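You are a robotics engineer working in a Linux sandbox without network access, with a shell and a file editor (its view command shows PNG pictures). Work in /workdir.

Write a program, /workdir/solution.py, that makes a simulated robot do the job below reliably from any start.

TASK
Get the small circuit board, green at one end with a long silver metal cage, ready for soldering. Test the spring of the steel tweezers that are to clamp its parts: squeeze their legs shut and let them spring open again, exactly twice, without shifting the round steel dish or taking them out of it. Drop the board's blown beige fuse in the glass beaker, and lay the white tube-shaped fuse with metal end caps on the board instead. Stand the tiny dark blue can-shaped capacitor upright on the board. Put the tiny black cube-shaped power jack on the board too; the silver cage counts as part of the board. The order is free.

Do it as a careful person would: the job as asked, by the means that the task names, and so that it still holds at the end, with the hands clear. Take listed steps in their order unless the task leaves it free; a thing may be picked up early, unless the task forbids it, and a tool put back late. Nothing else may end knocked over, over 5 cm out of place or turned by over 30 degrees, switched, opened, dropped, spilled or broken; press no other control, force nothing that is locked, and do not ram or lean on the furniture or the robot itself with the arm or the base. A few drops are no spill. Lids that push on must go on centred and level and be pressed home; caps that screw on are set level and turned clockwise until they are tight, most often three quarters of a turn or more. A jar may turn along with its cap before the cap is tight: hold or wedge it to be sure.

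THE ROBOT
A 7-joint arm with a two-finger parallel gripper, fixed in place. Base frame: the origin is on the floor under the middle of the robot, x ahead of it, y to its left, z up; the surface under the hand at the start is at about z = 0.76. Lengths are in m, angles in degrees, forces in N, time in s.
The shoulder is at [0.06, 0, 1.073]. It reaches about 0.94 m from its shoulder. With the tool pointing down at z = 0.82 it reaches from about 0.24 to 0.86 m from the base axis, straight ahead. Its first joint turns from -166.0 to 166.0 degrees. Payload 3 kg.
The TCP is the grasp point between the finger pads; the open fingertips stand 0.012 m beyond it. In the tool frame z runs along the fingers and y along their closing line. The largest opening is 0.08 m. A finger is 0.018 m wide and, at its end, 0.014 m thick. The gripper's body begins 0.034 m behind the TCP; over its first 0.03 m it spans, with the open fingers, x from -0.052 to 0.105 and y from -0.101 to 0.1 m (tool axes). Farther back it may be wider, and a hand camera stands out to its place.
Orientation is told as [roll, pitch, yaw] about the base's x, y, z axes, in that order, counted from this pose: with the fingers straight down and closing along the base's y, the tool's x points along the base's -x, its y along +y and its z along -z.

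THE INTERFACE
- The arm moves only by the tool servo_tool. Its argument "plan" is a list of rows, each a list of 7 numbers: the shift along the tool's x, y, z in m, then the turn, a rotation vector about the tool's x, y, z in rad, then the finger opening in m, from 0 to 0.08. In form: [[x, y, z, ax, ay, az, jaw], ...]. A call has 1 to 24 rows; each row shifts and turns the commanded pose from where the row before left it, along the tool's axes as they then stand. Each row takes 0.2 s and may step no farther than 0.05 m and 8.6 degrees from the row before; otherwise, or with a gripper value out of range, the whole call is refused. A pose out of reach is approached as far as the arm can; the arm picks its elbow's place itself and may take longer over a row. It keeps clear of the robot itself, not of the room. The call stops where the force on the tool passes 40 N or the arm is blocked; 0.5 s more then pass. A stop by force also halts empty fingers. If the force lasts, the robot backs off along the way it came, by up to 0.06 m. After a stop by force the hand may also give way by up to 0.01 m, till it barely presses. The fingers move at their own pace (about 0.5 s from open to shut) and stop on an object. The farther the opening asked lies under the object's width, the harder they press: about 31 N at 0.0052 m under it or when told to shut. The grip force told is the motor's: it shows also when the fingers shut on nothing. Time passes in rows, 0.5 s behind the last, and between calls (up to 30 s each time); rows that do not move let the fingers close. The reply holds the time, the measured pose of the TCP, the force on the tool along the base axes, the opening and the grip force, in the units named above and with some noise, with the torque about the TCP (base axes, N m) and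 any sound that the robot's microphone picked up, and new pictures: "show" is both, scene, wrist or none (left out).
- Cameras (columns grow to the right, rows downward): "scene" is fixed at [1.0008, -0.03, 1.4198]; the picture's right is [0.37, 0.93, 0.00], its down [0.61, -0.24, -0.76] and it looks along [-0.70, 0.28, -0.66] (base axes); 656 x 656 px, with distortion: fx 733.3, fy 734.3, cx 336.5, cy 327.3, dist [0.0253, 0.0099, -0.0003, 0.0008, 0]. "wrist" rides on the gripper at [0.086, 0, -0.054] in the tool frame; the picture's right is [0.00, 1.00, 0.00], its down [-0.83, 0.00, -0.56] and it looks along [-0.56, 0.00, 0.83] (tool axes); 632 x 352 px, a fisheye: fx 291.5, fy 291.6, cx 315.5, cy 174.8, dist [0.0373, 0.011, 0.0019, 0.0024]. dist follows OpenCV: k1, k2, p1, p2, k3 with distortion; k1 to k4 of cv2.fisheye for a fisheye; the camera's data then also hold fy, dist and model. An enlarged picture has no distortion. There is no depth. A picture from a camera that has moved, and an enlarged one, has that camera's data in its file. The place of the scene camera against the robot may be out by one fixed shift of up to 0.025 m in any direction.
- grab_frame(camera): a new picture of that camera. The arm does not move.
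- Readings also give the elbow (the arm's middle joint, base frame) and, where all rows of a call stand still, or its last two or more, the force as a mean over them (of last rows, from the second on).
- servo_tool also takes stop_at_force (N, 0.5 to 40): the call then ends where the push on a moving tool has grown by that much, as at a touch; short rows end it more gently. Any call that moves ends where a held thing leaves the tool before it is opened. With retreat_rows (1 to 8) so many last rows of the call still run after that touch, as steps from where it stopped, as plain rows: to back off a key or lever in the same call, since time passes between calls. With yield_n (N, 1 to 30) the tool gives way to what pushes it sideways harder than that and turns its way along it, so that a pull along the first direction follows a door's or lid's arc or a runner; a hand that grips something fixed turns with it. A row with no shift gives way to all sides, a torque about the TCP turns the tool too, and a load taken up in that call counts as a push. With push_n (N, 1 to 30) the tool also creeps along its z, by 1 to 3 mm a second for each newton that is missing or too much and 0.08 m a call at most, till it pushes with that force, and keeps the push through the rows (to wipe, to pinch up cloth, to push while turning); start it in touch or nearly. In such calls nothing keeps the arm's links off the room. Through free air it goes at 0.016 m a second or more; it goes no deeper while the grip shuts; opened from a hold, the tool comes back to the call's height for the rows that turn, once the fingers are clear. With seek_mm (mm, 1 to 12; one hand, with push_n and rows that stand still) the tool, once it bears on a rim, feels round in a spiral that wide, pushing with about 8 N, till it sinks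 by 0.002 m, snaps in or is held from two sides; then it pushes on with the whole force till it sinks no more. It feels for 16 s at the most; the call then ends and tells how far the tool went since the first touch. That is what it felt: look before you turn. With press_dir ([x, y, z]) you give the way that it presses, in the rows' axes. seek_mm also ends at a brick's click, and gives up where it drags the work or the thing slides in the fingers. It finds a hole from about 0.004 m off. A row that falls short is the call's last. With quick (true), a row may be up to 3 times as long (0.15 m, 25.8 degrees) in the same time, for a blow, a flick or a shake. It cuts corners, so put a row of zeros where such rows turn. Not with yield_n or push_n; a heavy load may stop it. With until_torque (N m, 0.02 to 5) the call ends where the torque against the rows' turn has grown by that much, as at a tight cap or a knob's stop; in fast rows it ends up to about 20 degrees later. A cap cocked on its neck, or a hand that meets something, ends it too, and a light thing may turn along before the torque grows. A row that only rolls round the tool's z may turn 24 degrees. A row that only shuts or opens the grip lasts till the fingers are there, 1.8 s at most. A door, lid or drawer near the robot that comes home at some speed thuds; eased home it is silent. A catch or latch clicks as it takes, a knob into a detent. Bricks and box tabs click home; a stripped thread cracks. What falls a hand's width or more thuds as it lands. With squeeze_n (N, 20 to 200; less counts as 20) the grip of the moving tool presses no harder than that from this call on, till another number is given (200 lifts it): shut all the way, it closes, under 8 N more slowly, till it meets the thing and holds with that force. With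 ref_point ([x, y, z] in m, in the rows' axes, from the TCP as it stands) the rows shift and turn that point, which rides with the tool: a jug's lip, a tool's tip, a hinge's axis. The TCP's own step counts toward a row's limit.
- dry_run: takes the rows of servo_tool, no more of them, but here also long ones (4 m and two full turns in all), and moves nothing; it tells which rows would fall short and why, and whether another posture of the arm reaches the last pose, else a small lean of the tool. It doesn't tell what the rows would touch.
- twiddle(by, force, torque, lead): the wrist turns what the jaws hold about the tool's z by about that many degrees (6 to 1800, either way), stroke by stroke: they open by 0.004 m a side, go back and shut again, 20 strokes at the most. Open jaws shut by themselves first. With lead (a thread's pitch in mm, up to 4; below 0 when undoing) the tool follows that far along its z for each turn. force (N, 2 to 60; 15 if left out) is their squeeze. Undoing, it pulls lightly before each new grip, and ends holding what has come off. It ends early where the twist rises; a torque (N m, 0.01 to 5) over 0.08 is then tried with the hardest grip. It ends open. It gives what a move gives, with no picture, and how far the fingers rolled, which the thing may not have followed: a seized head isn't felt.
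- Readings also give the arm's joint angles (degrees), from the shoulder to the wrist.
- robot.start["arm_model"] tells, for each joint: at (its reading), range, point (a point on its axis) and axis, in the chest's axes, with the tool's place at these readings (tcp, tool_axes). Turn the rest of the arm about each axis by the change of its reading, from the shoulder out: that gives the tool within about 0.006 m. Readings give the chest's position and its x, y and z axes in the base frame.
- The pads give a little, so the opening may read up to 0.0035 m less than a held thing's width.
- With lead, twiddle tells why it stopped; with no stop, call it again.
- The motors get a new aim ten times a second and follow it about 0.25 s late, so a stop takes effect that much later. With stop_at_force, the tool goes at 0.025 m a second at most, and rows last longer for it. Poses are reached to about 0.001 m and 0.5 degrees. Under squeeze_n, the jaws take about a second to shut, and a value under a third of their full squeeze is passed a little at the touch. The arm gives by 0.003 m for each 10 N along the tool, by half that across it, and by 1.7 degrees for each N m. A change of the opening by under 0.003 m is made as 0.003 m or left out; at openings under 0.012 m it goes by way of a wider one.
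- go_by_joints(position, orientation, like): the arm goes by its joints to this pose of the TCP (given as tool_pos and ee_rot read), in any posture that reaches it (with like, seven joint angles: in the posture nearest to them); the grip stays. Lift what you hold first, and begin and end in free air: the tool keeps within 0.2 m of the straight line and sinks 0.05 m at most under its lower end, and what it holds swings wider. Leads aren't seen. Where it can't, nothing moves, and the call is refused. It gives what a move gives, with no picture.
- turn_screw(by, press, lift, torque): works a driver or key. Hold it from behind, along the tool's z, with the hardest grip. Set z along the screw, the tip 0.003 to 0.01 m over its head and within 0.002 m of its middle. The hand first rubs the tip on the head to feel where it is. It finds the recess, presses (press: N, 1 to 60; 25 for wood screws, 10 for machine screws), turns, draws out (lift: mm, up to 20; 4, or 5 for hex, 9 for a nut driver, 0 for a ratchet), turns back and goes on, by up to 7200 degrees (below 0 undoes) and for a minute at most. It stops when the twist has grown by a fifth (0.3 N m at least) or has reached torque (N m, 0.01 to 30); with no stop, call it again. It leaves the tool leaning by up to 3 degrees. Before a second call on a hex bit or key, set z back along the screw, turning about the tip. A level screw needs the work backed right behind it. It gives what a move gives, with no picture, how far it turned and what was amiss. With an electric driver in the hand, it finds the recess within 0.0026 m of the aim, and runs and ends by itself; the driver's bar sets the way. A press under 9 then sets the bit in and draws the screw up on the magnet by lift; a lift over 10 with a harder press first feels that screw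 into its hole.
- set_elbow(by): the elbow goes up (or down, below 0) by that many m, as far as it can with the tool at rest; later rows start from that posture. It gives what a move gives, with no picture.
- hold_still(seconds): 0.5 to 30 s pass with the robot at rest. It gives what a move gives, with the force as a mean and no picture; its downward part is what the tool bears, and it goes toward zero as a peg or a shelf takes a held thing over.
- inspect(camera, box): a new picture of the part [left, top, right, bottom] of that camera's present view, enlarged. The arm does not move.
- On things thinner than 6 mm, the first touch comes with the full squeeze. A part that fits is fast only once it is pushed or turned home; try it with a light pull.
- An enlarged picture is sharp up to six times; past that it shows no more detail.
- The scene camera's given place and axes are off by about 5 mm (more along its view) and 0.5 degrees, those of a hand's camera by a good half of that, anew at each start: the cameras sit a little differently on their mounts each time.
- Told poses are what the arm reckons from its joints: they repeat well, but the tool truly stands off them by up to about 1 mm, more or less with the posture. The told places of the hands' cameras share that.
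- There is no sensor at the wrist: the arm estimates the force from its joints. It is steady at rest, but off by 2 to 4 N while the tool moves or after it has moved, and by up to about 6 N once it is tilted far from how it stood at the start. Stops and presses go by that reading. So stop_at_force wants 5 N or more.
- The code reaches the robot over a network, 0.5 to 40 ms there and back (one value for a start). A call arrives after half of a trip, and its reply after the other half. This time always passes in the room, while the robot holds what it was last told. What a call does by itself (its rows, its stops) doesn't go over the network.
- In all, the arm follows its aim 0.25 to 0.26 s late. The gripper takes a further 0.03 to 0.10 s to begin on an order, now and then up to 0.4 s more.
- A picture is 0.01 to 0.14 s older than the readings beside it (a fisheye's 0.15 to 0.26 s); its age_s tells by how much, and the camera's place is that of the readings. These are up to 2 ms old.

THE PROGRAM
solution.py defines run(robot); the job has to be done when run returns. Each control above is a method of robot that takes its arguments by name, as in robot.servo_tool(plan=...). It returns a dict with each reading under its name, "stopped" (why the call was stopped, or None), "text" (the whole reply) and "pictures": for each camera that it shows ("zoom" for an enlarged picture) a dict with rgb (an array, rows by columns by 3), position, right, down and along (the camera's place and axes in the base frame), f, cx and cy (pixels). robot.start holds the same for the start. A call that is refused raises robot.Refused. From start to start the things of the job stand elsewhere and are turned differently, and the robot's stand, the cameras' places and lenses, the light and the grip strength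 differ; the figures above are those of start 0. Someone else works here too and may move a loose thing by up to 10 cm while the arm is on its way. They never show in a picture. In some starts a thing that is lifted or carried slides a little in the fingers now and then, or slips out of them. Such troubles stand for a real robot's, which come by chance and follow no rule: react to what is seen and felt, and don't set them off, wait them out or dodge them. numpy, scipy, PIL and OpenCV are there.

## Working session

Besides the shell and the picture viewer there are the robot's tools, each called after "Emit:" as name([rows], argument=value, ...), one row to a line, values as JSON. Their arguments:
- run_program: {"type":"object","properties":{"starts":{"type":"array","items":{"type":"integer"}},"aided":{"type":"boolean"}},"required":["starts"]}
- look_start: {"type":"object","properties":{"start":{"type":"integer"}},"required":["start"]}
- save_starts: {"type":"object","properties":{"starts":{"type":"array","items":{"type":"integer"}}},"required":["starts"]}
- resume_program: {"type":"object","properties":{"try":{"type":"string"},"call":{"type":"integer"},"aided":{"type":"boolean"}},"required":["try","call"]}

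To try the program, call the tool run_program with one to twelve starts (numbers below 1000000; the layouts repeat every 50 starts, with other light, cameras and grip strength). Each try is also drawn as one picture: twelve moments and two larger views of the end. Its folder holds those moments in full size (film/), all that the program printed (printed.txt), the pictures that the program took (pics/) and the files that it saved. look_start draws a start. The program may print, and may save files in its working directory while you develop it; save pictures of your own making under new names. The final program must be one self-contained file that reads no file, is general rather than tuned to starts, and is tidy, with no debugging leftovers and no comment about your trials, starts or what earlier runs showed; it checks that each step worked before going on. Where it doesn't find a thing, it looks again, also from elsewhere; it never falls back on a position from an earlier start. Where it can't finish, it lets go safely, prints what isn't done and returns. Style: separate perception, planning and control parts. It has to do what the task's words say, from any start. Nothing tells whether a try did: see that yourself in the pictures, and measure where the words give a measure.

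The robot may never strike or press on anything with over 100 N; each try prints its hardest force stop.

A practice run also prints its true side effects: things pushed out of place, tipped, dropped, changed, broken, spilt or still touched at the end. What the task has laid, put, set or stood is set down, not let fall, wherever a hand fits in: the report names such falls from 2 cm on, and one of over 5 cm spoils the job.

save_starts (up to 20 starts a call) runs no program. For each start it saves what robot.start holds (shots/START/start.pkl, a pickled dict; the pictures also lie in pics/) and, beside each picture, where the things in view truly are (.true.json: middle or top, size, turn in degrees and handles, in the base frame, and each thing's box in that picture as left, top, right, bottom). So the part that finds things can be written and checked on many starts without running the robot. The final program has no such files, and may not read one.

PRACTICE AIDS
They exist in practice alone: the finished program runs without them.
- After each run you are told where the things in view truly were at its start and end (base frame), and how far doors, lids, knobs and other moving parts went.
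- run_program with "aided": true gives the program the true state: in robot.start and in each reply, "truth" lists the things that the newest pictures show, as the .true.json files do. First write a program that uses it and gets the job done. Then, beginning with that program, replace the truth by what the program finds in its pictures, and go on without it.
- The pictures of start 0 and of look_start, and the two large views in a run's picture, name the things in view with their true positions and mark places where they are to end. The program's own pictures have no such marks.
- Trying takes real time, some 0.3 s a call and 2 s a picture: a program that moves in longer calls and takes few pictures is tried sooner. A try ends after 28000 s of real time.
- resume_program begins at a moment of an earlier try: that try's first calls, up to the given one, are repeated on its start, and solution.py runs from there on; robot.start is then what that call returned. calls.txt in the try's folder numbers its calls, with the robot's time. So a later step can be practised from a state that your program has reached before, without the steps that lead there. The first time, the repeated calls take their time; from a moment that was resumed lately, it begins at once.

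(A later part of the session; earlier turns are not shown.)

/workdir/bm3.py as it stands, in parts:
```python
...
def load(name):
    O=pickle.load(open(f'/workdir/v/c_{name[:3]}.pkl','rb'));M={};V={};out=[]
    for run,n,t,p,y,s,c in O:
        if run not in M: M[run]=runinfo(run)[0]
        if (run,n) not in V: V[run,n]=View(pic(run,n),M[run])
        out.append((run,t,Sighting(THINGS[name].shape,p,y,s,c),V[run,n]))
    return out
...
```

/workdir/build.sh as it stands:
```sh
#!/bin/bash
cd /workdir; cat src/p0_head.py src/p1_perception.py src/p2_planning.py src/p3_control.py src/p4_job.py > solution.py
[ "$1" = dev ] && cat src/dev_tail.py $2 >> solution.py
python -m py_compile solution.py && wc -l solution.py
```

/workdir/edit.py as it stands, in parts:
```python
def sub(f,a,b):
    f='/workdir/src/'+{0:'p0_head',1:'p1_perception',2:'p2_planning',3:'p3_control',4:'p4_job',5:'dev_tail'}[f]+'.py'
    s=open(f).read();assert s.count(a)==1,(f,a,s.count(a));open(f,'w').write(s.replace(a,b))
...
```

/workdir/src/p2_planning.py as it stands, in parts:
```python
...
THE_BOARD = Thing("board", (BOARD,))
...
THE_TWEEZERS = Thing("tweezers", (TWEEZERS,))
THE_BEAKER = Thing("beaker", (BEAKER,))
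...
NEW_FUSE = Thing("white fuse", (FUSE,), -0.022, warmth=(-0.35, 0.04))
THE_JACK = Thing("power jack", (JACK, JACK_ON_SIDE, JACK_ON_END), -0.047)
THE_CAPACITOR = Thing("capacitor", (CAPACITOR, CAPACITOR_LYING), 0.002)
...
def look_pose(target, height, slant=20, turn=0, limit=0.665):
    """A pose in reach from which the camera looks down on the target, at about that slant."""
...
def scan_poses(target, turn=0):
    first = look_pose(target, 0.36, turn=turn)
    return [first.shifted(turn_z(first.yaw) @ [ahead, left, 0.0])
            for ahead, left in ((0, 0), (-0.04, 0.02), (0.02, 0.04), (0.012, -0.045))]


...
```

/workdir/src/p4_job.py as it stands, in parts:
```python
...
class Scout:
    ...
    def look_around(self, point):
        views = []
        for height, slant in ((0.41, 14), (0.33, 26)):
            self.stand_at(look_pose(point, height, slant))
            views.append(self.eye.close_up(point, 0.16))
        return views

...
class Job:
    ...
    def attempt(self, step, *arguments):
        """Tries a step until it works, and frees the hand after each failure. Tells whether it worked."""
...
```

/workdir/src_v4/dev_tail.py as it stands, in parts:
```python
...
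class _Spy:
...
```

```bash
cd /workdir; ls runs/035_start40/film runs/035_start40/pics shots/40 shots/40/pics 2>/dev/null; cat src/p0_head.py | sed -n 1,139p; cat devlib.py | head -60
```

```text
runs/035_start40/film:
00_0s.png
01_5s.png
02_5s.png
03_11s.png
04_21s.png
05_21s.png
06_27s.png
07_27s.png
08_32s.png
09_38s.png
10_38s.png
11_38s.png

runs/035_start40/pics:
000_scene.json
000_scene.png
000_wrist.json
000_wrist.png
003_zoom.json
003_zoom.png
008_zoom.json
008_zoom.png
014_zoom.json
014_zoom.png
017_zoom.json
017_zoom.png
"""Get the card slot board ready for soldering.

The hand's camera surveys the bench and finds each thing by the edges of its known shape. Views taken
side by side tell what stands around it, and the hand's pose is planned clear of that. The tweezers are
squeezed twice where they lie, the beige fuse is dropped in the beaker, and the white fuse, the power
jack and the capacitor are set on the board's cage. Each step is checked, and tried again if it failed.

Parts of this file: geometry, perception, planning, control, and the job itself.
Lengths are in m, angles in degrees, forces in N.
"""
from contextlib import suppress
from dataclasses import dataclass, replace
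from heapq import heappop, heappush
from itertools import islice, product

import cv2
import numpy as np
from scipy import ndimage
from scipy.optimize import least_squares
from scipy.sparse.csgraph import connected_components
from scipy.spatial import cKDTree
from scipy.spatial.transform import Rotation

BENCH_Z = 0.76
SHOULDER = np.array([0.06, 0.0, 1.073])
CAMERA_AT = np.array([0.086, 0.0, -0.054])
MAX_OPENING = 0.08


# ----------------------------------------------------------------------------------------------
# Geometry
# ----------------------------------------------------------------------------------------------

def wrap(angle, period=360.0):
    return (angle + period / 2) % period - period / 2


def heading(angle):
    """The level unit vector that points along this angle."""
    return np.array([np.cos(np.radians(angle)), np.sin(np.radians(angle)), 0.0])


def azimuth(vector):
    return float(np.degrees(np.arctan2(vector[1], vector[0])))


def turn_z(angle):
    return np.column_stack([heading(angle), heading(angle + 90), [0.0, 0.0, 1.0]])


def up(height):
    return np.array([0.0, 0.0, height])


def at_height(point, z):
    return np.array([point[0], point[1], z])


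def gap_xy(a, b):
    return np.linalg.norm(np.asarray(a)[..., :2] - np.asarray(b)[..., :2], axis=-1)


@dataclass(frozen=True)
class Pose:
    """A pose of the TCP whose closing line is level.

    The camera looks along yaw; a positive lean points the fingers that way too.
    """
    pos: np.ndarray
    yaw: float
    lean: float = 0.0

    @property
    def axes(self):
        tilt = Rotation.from_euler("y", -self.lean, degrees=True).as_matrix()
        return turn_z(self.yaw) @ tilt @ np.diag([-1.0, 1.0, -1.0])

    def shifted(self, by):
        return replace(self, pos=self.pos + by)

    def raised_to(self, z):
        return replace(self, pos=at_height(self.pos, z))

    def steps_to(self, goal, step, turn=7.0):
        """The poses on the straight way to goal, without this one."""
        swing = np.hypot(goal.yaw - self.yaw, goal.lean - self.lean)
        count = int(np.ceil(max(np.linalg.norm(goal.pos - self.pos) / step, swing / turn, 1e-6)))
        return [Pose(self.pos + t * (goal.pos - self.pos), self.yaw + t * (goal.yaw - self.yaw),
                     self.lean + t * (goal.lean - self.lean))
                for t in np.arange(1, count + 1) / count]


class View:
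    """A picture of the hand's camera, with the lens and the place it was taken from."""

    def __init__(self, picture, mount=np.zeros(6)):
        self.picture = picture
        self.rgb = np.ascontiguousarray(picture["rgb"], dtype=np.uint8)
        told = np.array([picture["right"], picture["down"], picture["along"]], float)
        self.axes = Rotation.from_rotvec(mount[3:]).as_matrix().T @ told
        self.pos = np.asarray(picture["position"], float) + mount[:3] @ told
        self.focal = np.array([picture["f"], picture.get("fy", picture["f"])], float)
        self.centre = np.array([picture["cx"], picture["cy"]], float)
        self.fisheye = picture["dist"][:4] if picture.get("model") == "fisheye" else None
        self.size = np.array(self.rgb.shape[1::-1])

    def remounted(self, mount):
        return View(self.picture, mount)

    def project(self, points):
        return self.project_local((np.asarray(points) - self.pos) @ self.axes.T)

    def project_local(self, local):
        flat = local[..., :2] / np.maximum(local[..., 2:], 1e-3)
        if self.fisheye is not None:
            radius = np.maximum(np.linalg.norm(flat, axis=-1, keepdims=True), 1e-9)
            flat = flat * self._bend(np.arctan(radius)) / radius
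        return flat * self.focal + self.centre

    def _bend(self, angle):
        return angle * np.polyval([*self.fisheye[::-1], 1.0], angle ** 2)

    def rays(self, pixels):
        flat = (np.asarray(pixels, float) - self.centre) / self.focal
        if self.fisheye is not None:
            radius = np.maximum(np.linalg.norm(flat, axis=-1, keepdims=True), 1e-9)
            angles = np.linspace(0.0, 1.45, 600)
            flat = flat * np.tan(np.interp(radius, self._bend(angles), angles)) / radius
        return np.concatenate([flat, np.ones_like(flat[..., :1])], axis=-1) @ self.axes

    def on_plane(self, pixels, z):
        rays = self.rays(pixels)
        return self.pos + rays * ((z - self.pos[2]) / np.minimum(rays[..., 2], -1e-3))[..., None]

    def contains(self, pixels, border=2):
        return np.all((pixels >= border) & (pixels <= self.size - 1 - border), axis=-1)

    def pixel_size(self, point):
        return float((np.asarray(point) - self.pos) @ self.axes[2] / self.focal[0])
import numpy as np, cv2, pickle
from scipy.spatial.transform import Rotation as Rot
R0=np.diag([-1.,1,-1])
def rot(r): return Rot.from_euler('xyz',r['ee_rot'],degrees=True).as_matrix()@R0
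def down(yaw,lean=0): return Rot.from_euler('z',yaw,degrees=True).as_matrix()@Rot.from_euler('y',-lean,degrees=True).as_matrix()@R0
def project(pic,P):
    d=np.asarray(P)-pic['position'];x,y,z=d@pic['right'],d@pic['down'],d@pic['along']
    if pic.get('model')=='fisheye':
        r=np.hypot(x,y);th=np.arctan2(r,z);k=pic['dist'];td=th*(1+k[0]*th**2+k[1]*th**4+k[2]*th**6+k[3]*th**8)
        return pic['cx']+pic['f']*x*td/r,pic['cy']+pic['fy']*y*td/r
    return pic['cx']+pic['f']*x/z,pic['cy']+pic['f']*y/z
class A:
    def __init__(s,robot): s.robot=robot;s.r=robot.start;s.jaw=0.08;s.T={};s.upd(s.r)
    def upd(s,r):
        for t in r.get('truth',[]) or []: s.T[t['name']]=t
        if 'tool_pos' in r: s.r=r
        return r
    @property
    def p(s): return np.array(s.r['tool_pos'])
    @property
    def R(s): return rot(s.r)
    def rows(s,p,R,step=0.04):
        p0=s.p;Rc=s.R
        rv=Rot.from_matrix(Rc.T@R).as_rotvec()
        n=int(max(1,np.ceil(np.linalg.norm(p-p0)/step),np.ceil(np.linalg.norm(rv)/0.14)))
        return [list(map(float,[*((Rc@Rot.from_rotvec(rv*i/n).as_matrix()).T@(p-p0)/n),*(rv/n),s.jaw])) for i in range(n)]
    def go(s,p,R=None,jaw=None,step=0.04,**kw):
        if jaw is not None: s.jaw=jaw
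        if R is None: R=s.R
        p=np.array(p,float);rows=s.rows(p,R,step)
        for i in range(0,len(rows),24):
            s.upd(s.robot.servo_tool(plan=rows[i:i+24],**kw))
        s.say('go err mm',np.round((s.p-p)*1000,1),'deg',np.round(np.degrees(Rot.from_matrix(s.R@R.T).as_rotvec()),1))
        return s.r
    def say(s,*a): print(*a,'| t',s.r['clock'],s.r['tool_pos'],'F',s.r['wrist_force'],'op',s.r['opening'],s.r['grasp_force'],s.r['stopped'],s.r.get('sound',''))
    def grip(s,jaw,n=1,**kw):
        s.jaw=jaw;s.upd(s.robot.servo_tool(plan=[[0,0,0,0,0,0,jaw]]*n,**kw));s.say('grip',jaw);return s.r
    def frame(s,c='wrist'): return s.upd(s.robot.grab_frame(camera=c))['pictures'][c]
    def zoom(s,c,P,h,pic=None):
        if pic is None: pic=s.frame(c)
        u,v=project(pic,P);H,W=pic['rgb'].shape[:2]
        u=np.clip(u,h,W-h);v=np.clip(v,h,H-h)
        return s.upd(s.robot.inspect(camera=c,box=[int(u-h),int(v-h),int(u+h),int(v+h)]))['pictures']['zoom']
class B(A):
    """tracks the commanded pose"""
    def __init__(s,robot):
        A.__init__(s,robot);s.cp=s.p;s.cR=s.R;s.last={};s.quiet=False;s.watch()
    def watch(s):
        for n,t in s.T.items():
            c=np.array(t['centre'])
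            if n in s.last and np.linalg.norm(c-s.last[n])>0.0025: print('    MOVED',n,s.last[n],'->',c,'yaw',t.get('yaw'),'tilt',t.get('tilt'),'rel tool',np.round(1000*s.R.T@(c-s.p)))
            if n not in s.last or np.linalg.norm(c-s.last[n])>0.0025: s.last[n]=c
    def go(s,p,R=None,jaw=None,step=0.04,**kw):
        if jaw is not None: s.jaw=jaw
        if R is None: R=s.cR
        p=np.array(p,float);p0=s.cp;Rc=s.cR
        rv=Rot.from_matrix(Rc.T@R).as_rotvec()
        n=int(max(1,np.ceil(np.linalg.norm(p-p0)/step),np.ceil(np.linalg.norm(rv)/0.14)))
        rows=[list(map(float,[*((Rc@Rot.from_rotvec(rv*i/n).as_matrix()).T@(p-p0)/n),*(rv/n),s.jaw])) for i in range(n)]
        for i in range(0,len(rows),24):
```

```bash
cd /workdir; python - <<'E'
from PIL import Image
a=Image.open('runs/035_start40/pics/000_scene.png');print(a.size)
b=Image.open('runs/035_start40/pics/000_wrist.png');print(b.size)
c=Image.new('RGB',(656+1264,704));c.paste(a,(0,0));c.paste(b.resize((1264,704),Image.LANCZOS),(656,0));c.save('v/a.png')
E
cat runs/035_start40/pics/000_scene.json | head -c 700; echo; cat runs/035_start40/pics/000_wrist.json | head -c 700
```

```text
(656, 656)
(632, 352)
{"position": [0.0659, 0.867, 1.3763], "right": [-0.8248, -0.5655, 0.0], "down": [-0.3695, 0.5389, -0.757], "along": [0.4281, -0.6243, -0.6535], "f": 643.6, "cx": 336.5, "cy": 327.3, "fy": 644.5, "dist": [0.0253, 0.0099, -0.0003, 0.0008, 0], "model": "radial", "age_s": 0.066}
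{"position": [0.2328, 0.366, 1.1471], "right": [0.0014, 1.0, -0.0027], "down": [0.8268, 0.0004, 0.5625], "along": [0.5625, -0.003, -0.8268], "f": 291.5, "cx": 315.5, "cy": 174.8, "fy": 291.6, "dist": [0.0373, 0.011, 0.0019, 0.0024], "model": "fisheye", "age_s": 0.162}
```

View /workdir/v/a.png

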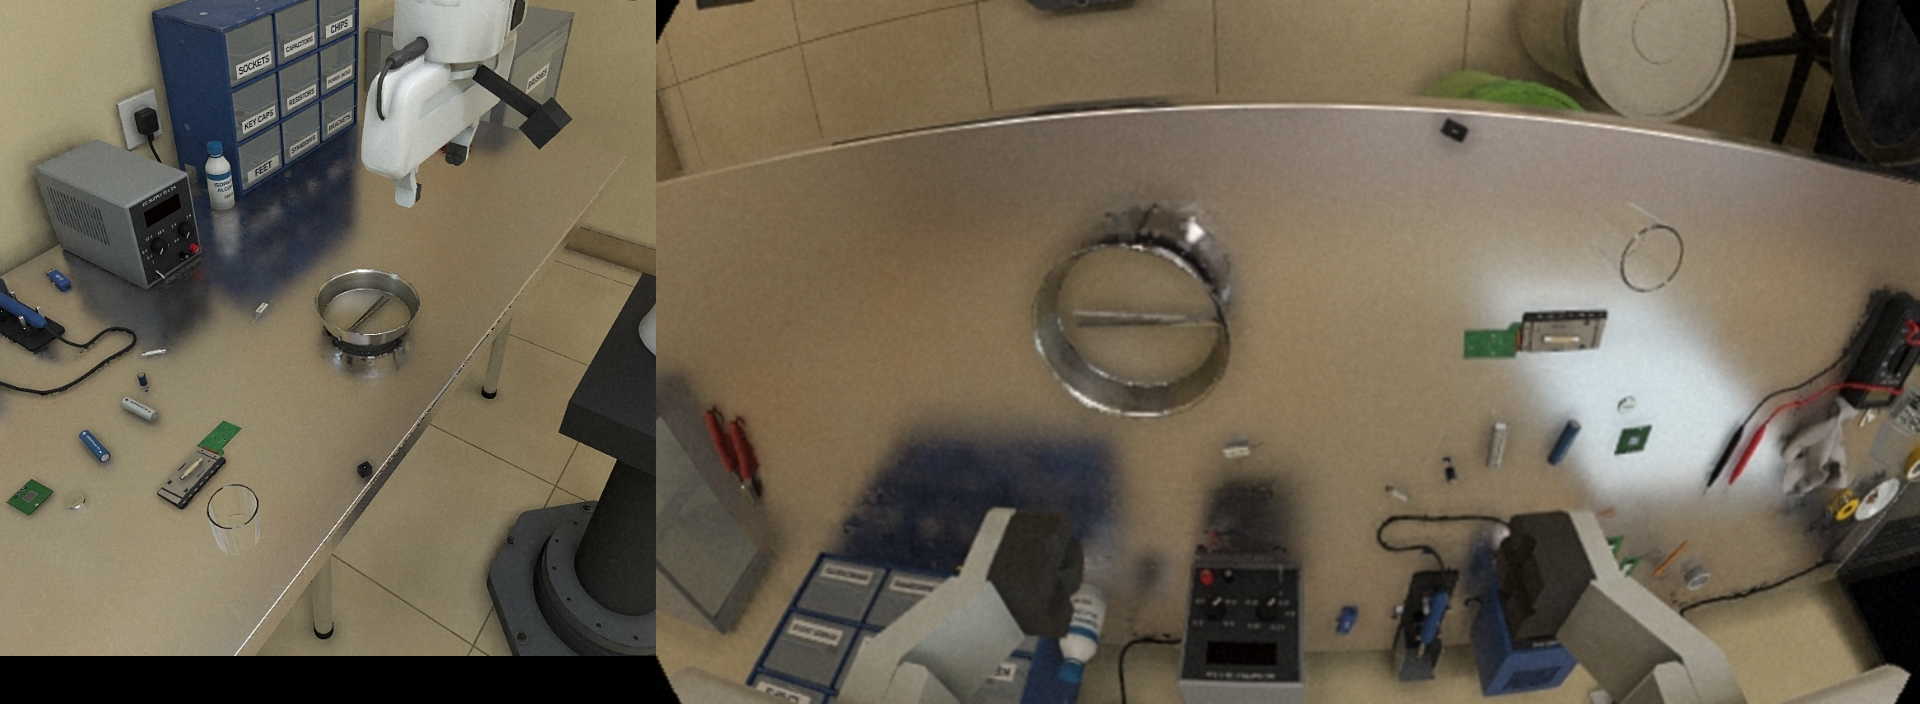

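```bash
cd /workdir; python - <<'E'
import json,numpy as np,cv2
c=json.load(open('runs/035_start40/pics/000_scene.json'))
K=np.array([[c['f'],0,c['cx']],[0,c['fy'],c['cy']],[0,0,1]]);A=np.array([c['right'],c['down'],c['along']]);p=np.array(c['position'])
def ray(u,v):
    x=cv2.undistortPoints(np.array([[[u,v]]],float),K,np.array(c['dist'])).ravel();return np.r_[x,1]@A
r=ray(244,194);b=p+r*(0.76-p[2])/r[2];print(b)
r=ray(225,19);t=np.linalg.lstsq(r[:2,None],(b-p)[:2],rcond=None)[0][0];print(p+t*r)
r=ray(355,128);b=p+r*(0.76-p[2])/r[2];print(b)
E
```

```text
[0.83790948 0.05582288 0.76      ]
[0.83823187 0.05612994 1.07177091]
[ 0.82653877 -0.31643807  0.76      ]
```

```bash
cd /workdir; cat edit.py; python - <<'E'
from edit import sub
sub(3,"return max(z, self.struck_z + 0.06)","return max(z, self.struck_z + 0.12)")
sub(2,'''def scan_poses(target, turn=0):
    first = look_pose(target, 0.36, turn=turn)
''','''def scan_poses(target, turn=0):
    """Four poses side by side. A turned hand stands out toward the back of the bench, so it keeps higher."""
    first = look_pose(target, 0.4 if turn else 0.36, turn=turn)
''')
E
cat > tail_strike.py <<'E'


def run(robot):
    job=Job(_Spy(robot))
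    for turn in (80,-70,0):
        def scan(): print('scan', turn, job.scout.scan(THE_CAPACITOR,np.array([0.935,0.03,0.776]),turn) is not None)
        print(job.attempt(scan), 'struck_z', job.arm.struck_z)
    def around(): job.scout.look_around(np.array([0.935,0.03,0.776]))
    print(job.attempt(around), 'struck_z', job.arm.struck_z)
    job.attempt(job.get_bearings)
    for turn in (70,-70):
        for thing in (NEW_FUSE,THE_CAPACITOR,THE_JACK,THE_BEAKER,THE_BOARD,THE_TWEEZERS):
            job.attempt(job.find,thing,turn); s=job.bench.seen.get(thing); print(turn,thing.name,None if s is None else (np.round(s.pos,4),round(s.certainty,2)))
    job.attempt(job.withdraw); print(job.arm.pos)
E
./build.sh dev tail_strike.py
```

```text
def sub(f,a,b):
    f='/workdir/src/'+{0:'p0_head',1:'p1_perception',2:'p2_planning',3:'p3_control',4:'p4_job',5:'dev_tail'}[f]+'.py'
    s=open(f).read();assert s.count(a)==1,(f,a,s.count(a));open(f,'w').write(s.replace(a,b))
def between(f,a,b,new):
    f='/workdir/src/'+{0:'p0_head',1:'p1_perception',2:'p2_planning',3:'p3_control',4:'p4_job',5:'dev_tail'}[f]+'.py'
    s=open(f).read();assert s.count(a)==1,(f,a,s.count(a));i=s.index(a);j=s.index(b,i) if b else len(s);open(f,'w').write(s[:i]+new+s[j:])
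1790 solution.py
```

Emit:
run_program(starts=[40], aided=true)

```text
start 40: the program ran to its end; ended at 544 s after 245 calls; force stops 0; side effects: none; picture: runs/036_start40/film.png
truly, at the start (base frame, m): tweezers leg middle [0.453, 0.263, 0.778], turned to -0.0 degrees (shut 0.0, open 5.0); beige ceramic fuse middle [0.478, 0.59, 0.769], turned -90.0 degrees; small glass beaker middle [0.381, 0.62, 0.788], turned -84.0 degrees; blue capacitor middle [0.634, 0.522, 0.77], turned 146.0 degrees; card slot board middle [0.478, 0.57, 0.763], turned -90.0 degrees; white ceramic fuse middle [0.664, 0.475, 0.763], turned 52.0 degrees; spare power jack middle [0.315, 0.476, 0.765], turned 158.0 degrees; steel tweezers middle [0.458, 0.261, 0.778], turned -92.0 degrees; steel parts dish middle [0.458, 0.25, 0.781], turned -90.0 degrees; power resistor middle [0.598, 0.32, 0.765], turned -80.0 degrees
truly, at the end (base frame, m): tweezers leg middle [0.453, 0.263, 0.778], turned to -0.0 degrees (shut 0.0, open 5.0); beige ceramic fuse middle [0.478, 0.59, 0.769], turned -90.0 degrees; small glass beaker middle [0.381, 0.62, 0.788], turned -84.0 degrees; blue capacitor middle [0.634, 0.522, 0.77], turned 146.0 degrees; card slot board middle [0.478, 0.57, 0.763], turned -90.0 degrees; white ceramic fuse middle [0.664, 0.475, 0.763], turned 52.0 degrees; spare power jack middle [0.315, 0.476, 0.765], turned 158.0 degrees; steel tweezers middle [0.458, 0.261, 0.778], turned -92.0 degrees; steel parts dish middle [0.458, 0.25, 0.781], turned -90.0 degrees; power resistor middle [0.598, 0.32, 0.765], turned -80.0 degrees
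truly, parts that move: tweezers leg turns from 0 (shut) to 5 (open) degrees: -0 at the start, -0 to -0 on the way, -0 at the end; top left parts cabinet drawer slides from 0 (shut) to 125 (open) mm: 0 at the start, 0 to 0 on the way, 0 at the end; top middle parts cabinet drawer slides from 0 (shut) to 125 (open) mm: 0 at the start, 0 to 0 on the way, 0 at the end; middle left parts cabinet drawer slides from 0 (shut) to 125 (open) mm: 0 at the start, 0 to 0 on the way, 0 at the end; middle middle parts cabinet drawer slides from 0 (shut) to 125 (open) mm: 0 at the start, 0 to 0 on the way, 0 at the end; top right parts cabinet drawer slides from 0 (shut) to 125 (open) mm: 0 at the start, 0 to 0 on the way, 0 at the end; supply volts knob turns from 0 (shut) to 270 (open) degrees: 0 at the start, 0 to 0 on the way, 0 at the end; supply current limit knob turns from 0 (shut) to 270 (open) degrees: 0 at the start, 0 to 0 on the way, 0 at the end
scan 80 False
True struck_z 0.0
scan -70 False
True struck_z 0.0
scan 0 False
True struck_z 0.0
True struck_z 0.0
70 white fuse (array([0.6629, 0.4751, 0.7632]), 1.49)
70 capacitor (array([0.6329, 0.522 , 0.776 ]), 1.12)
70 power jack (array([0.3145, 0.4753, 0.771 ]), 1.41)
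70 beaker (array([0.3805, 0.6197, 0.815 ]), 1.6)
70 board (array([0.4773, 0.5703, 0.766 ]), 1.99)
70 tweezers (array([0.4574, 0.2512, 0.781 ]), 1.7)
-70 white fuse (array([0.663 , 0.4755, 0.7632]), 1.44)
-70 capacitor (array([0.6333, 0.5223, 0.776 ]), 1.31)
-70 power jack (array([0.3147, 0.4758, 0.771 ]), 1.46)
-70 beaker (array([0.3804, 0.6201, 0.815 ]), 1.56)
-70 board (array([0.4771, 0.571 , 0.766 ]), 1.99)
-70 tweezers (array([0.4573, 0.2503, 0.781 ]), 1.71)
[0.4126 0.2448 1.13  ]
```

```bash
cd /workdir; ./build.sh; python lint.py; awk 'length>120' solution.py; grep -n "open(\|truth\|_Spy\|pickle" solution.py; md5sum solution.py; rm -rf src_v5; cp -r src src_v5; cp solution.py final_v5.py; cat t27.py
```

```text
1712 solution.py
2e349d8c38be7fa92aa84e85ba99744b  solution.py
import sys,glob,os,cv2,numpy as np
rows=[]
for run in sys.argv[1:]:
    P=sorted(glob.glob(f'runs/{run}/pics/*zoom*.png'),key=lambda p:int(os.path.basename(p).split('_')[0]))
    tiles=[cv2.resize(cv2.imread(p),(230,230),interpolation=cv2.INTER_AREA) for p in (P[-8],P[-4])]
    cv2.putText(tiles[0],run.split('start')[1],(5,20),0,0.7,(0,0,255),2);rows.append(np.vstack(tiles))
while len(rows)%6: rows.append(rows[0]*0)
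cv2.imwrite('v/a.png',np.vstack([np.hstack(rows[i:i+6]) for i in range(0,len(rows),6)]))
```

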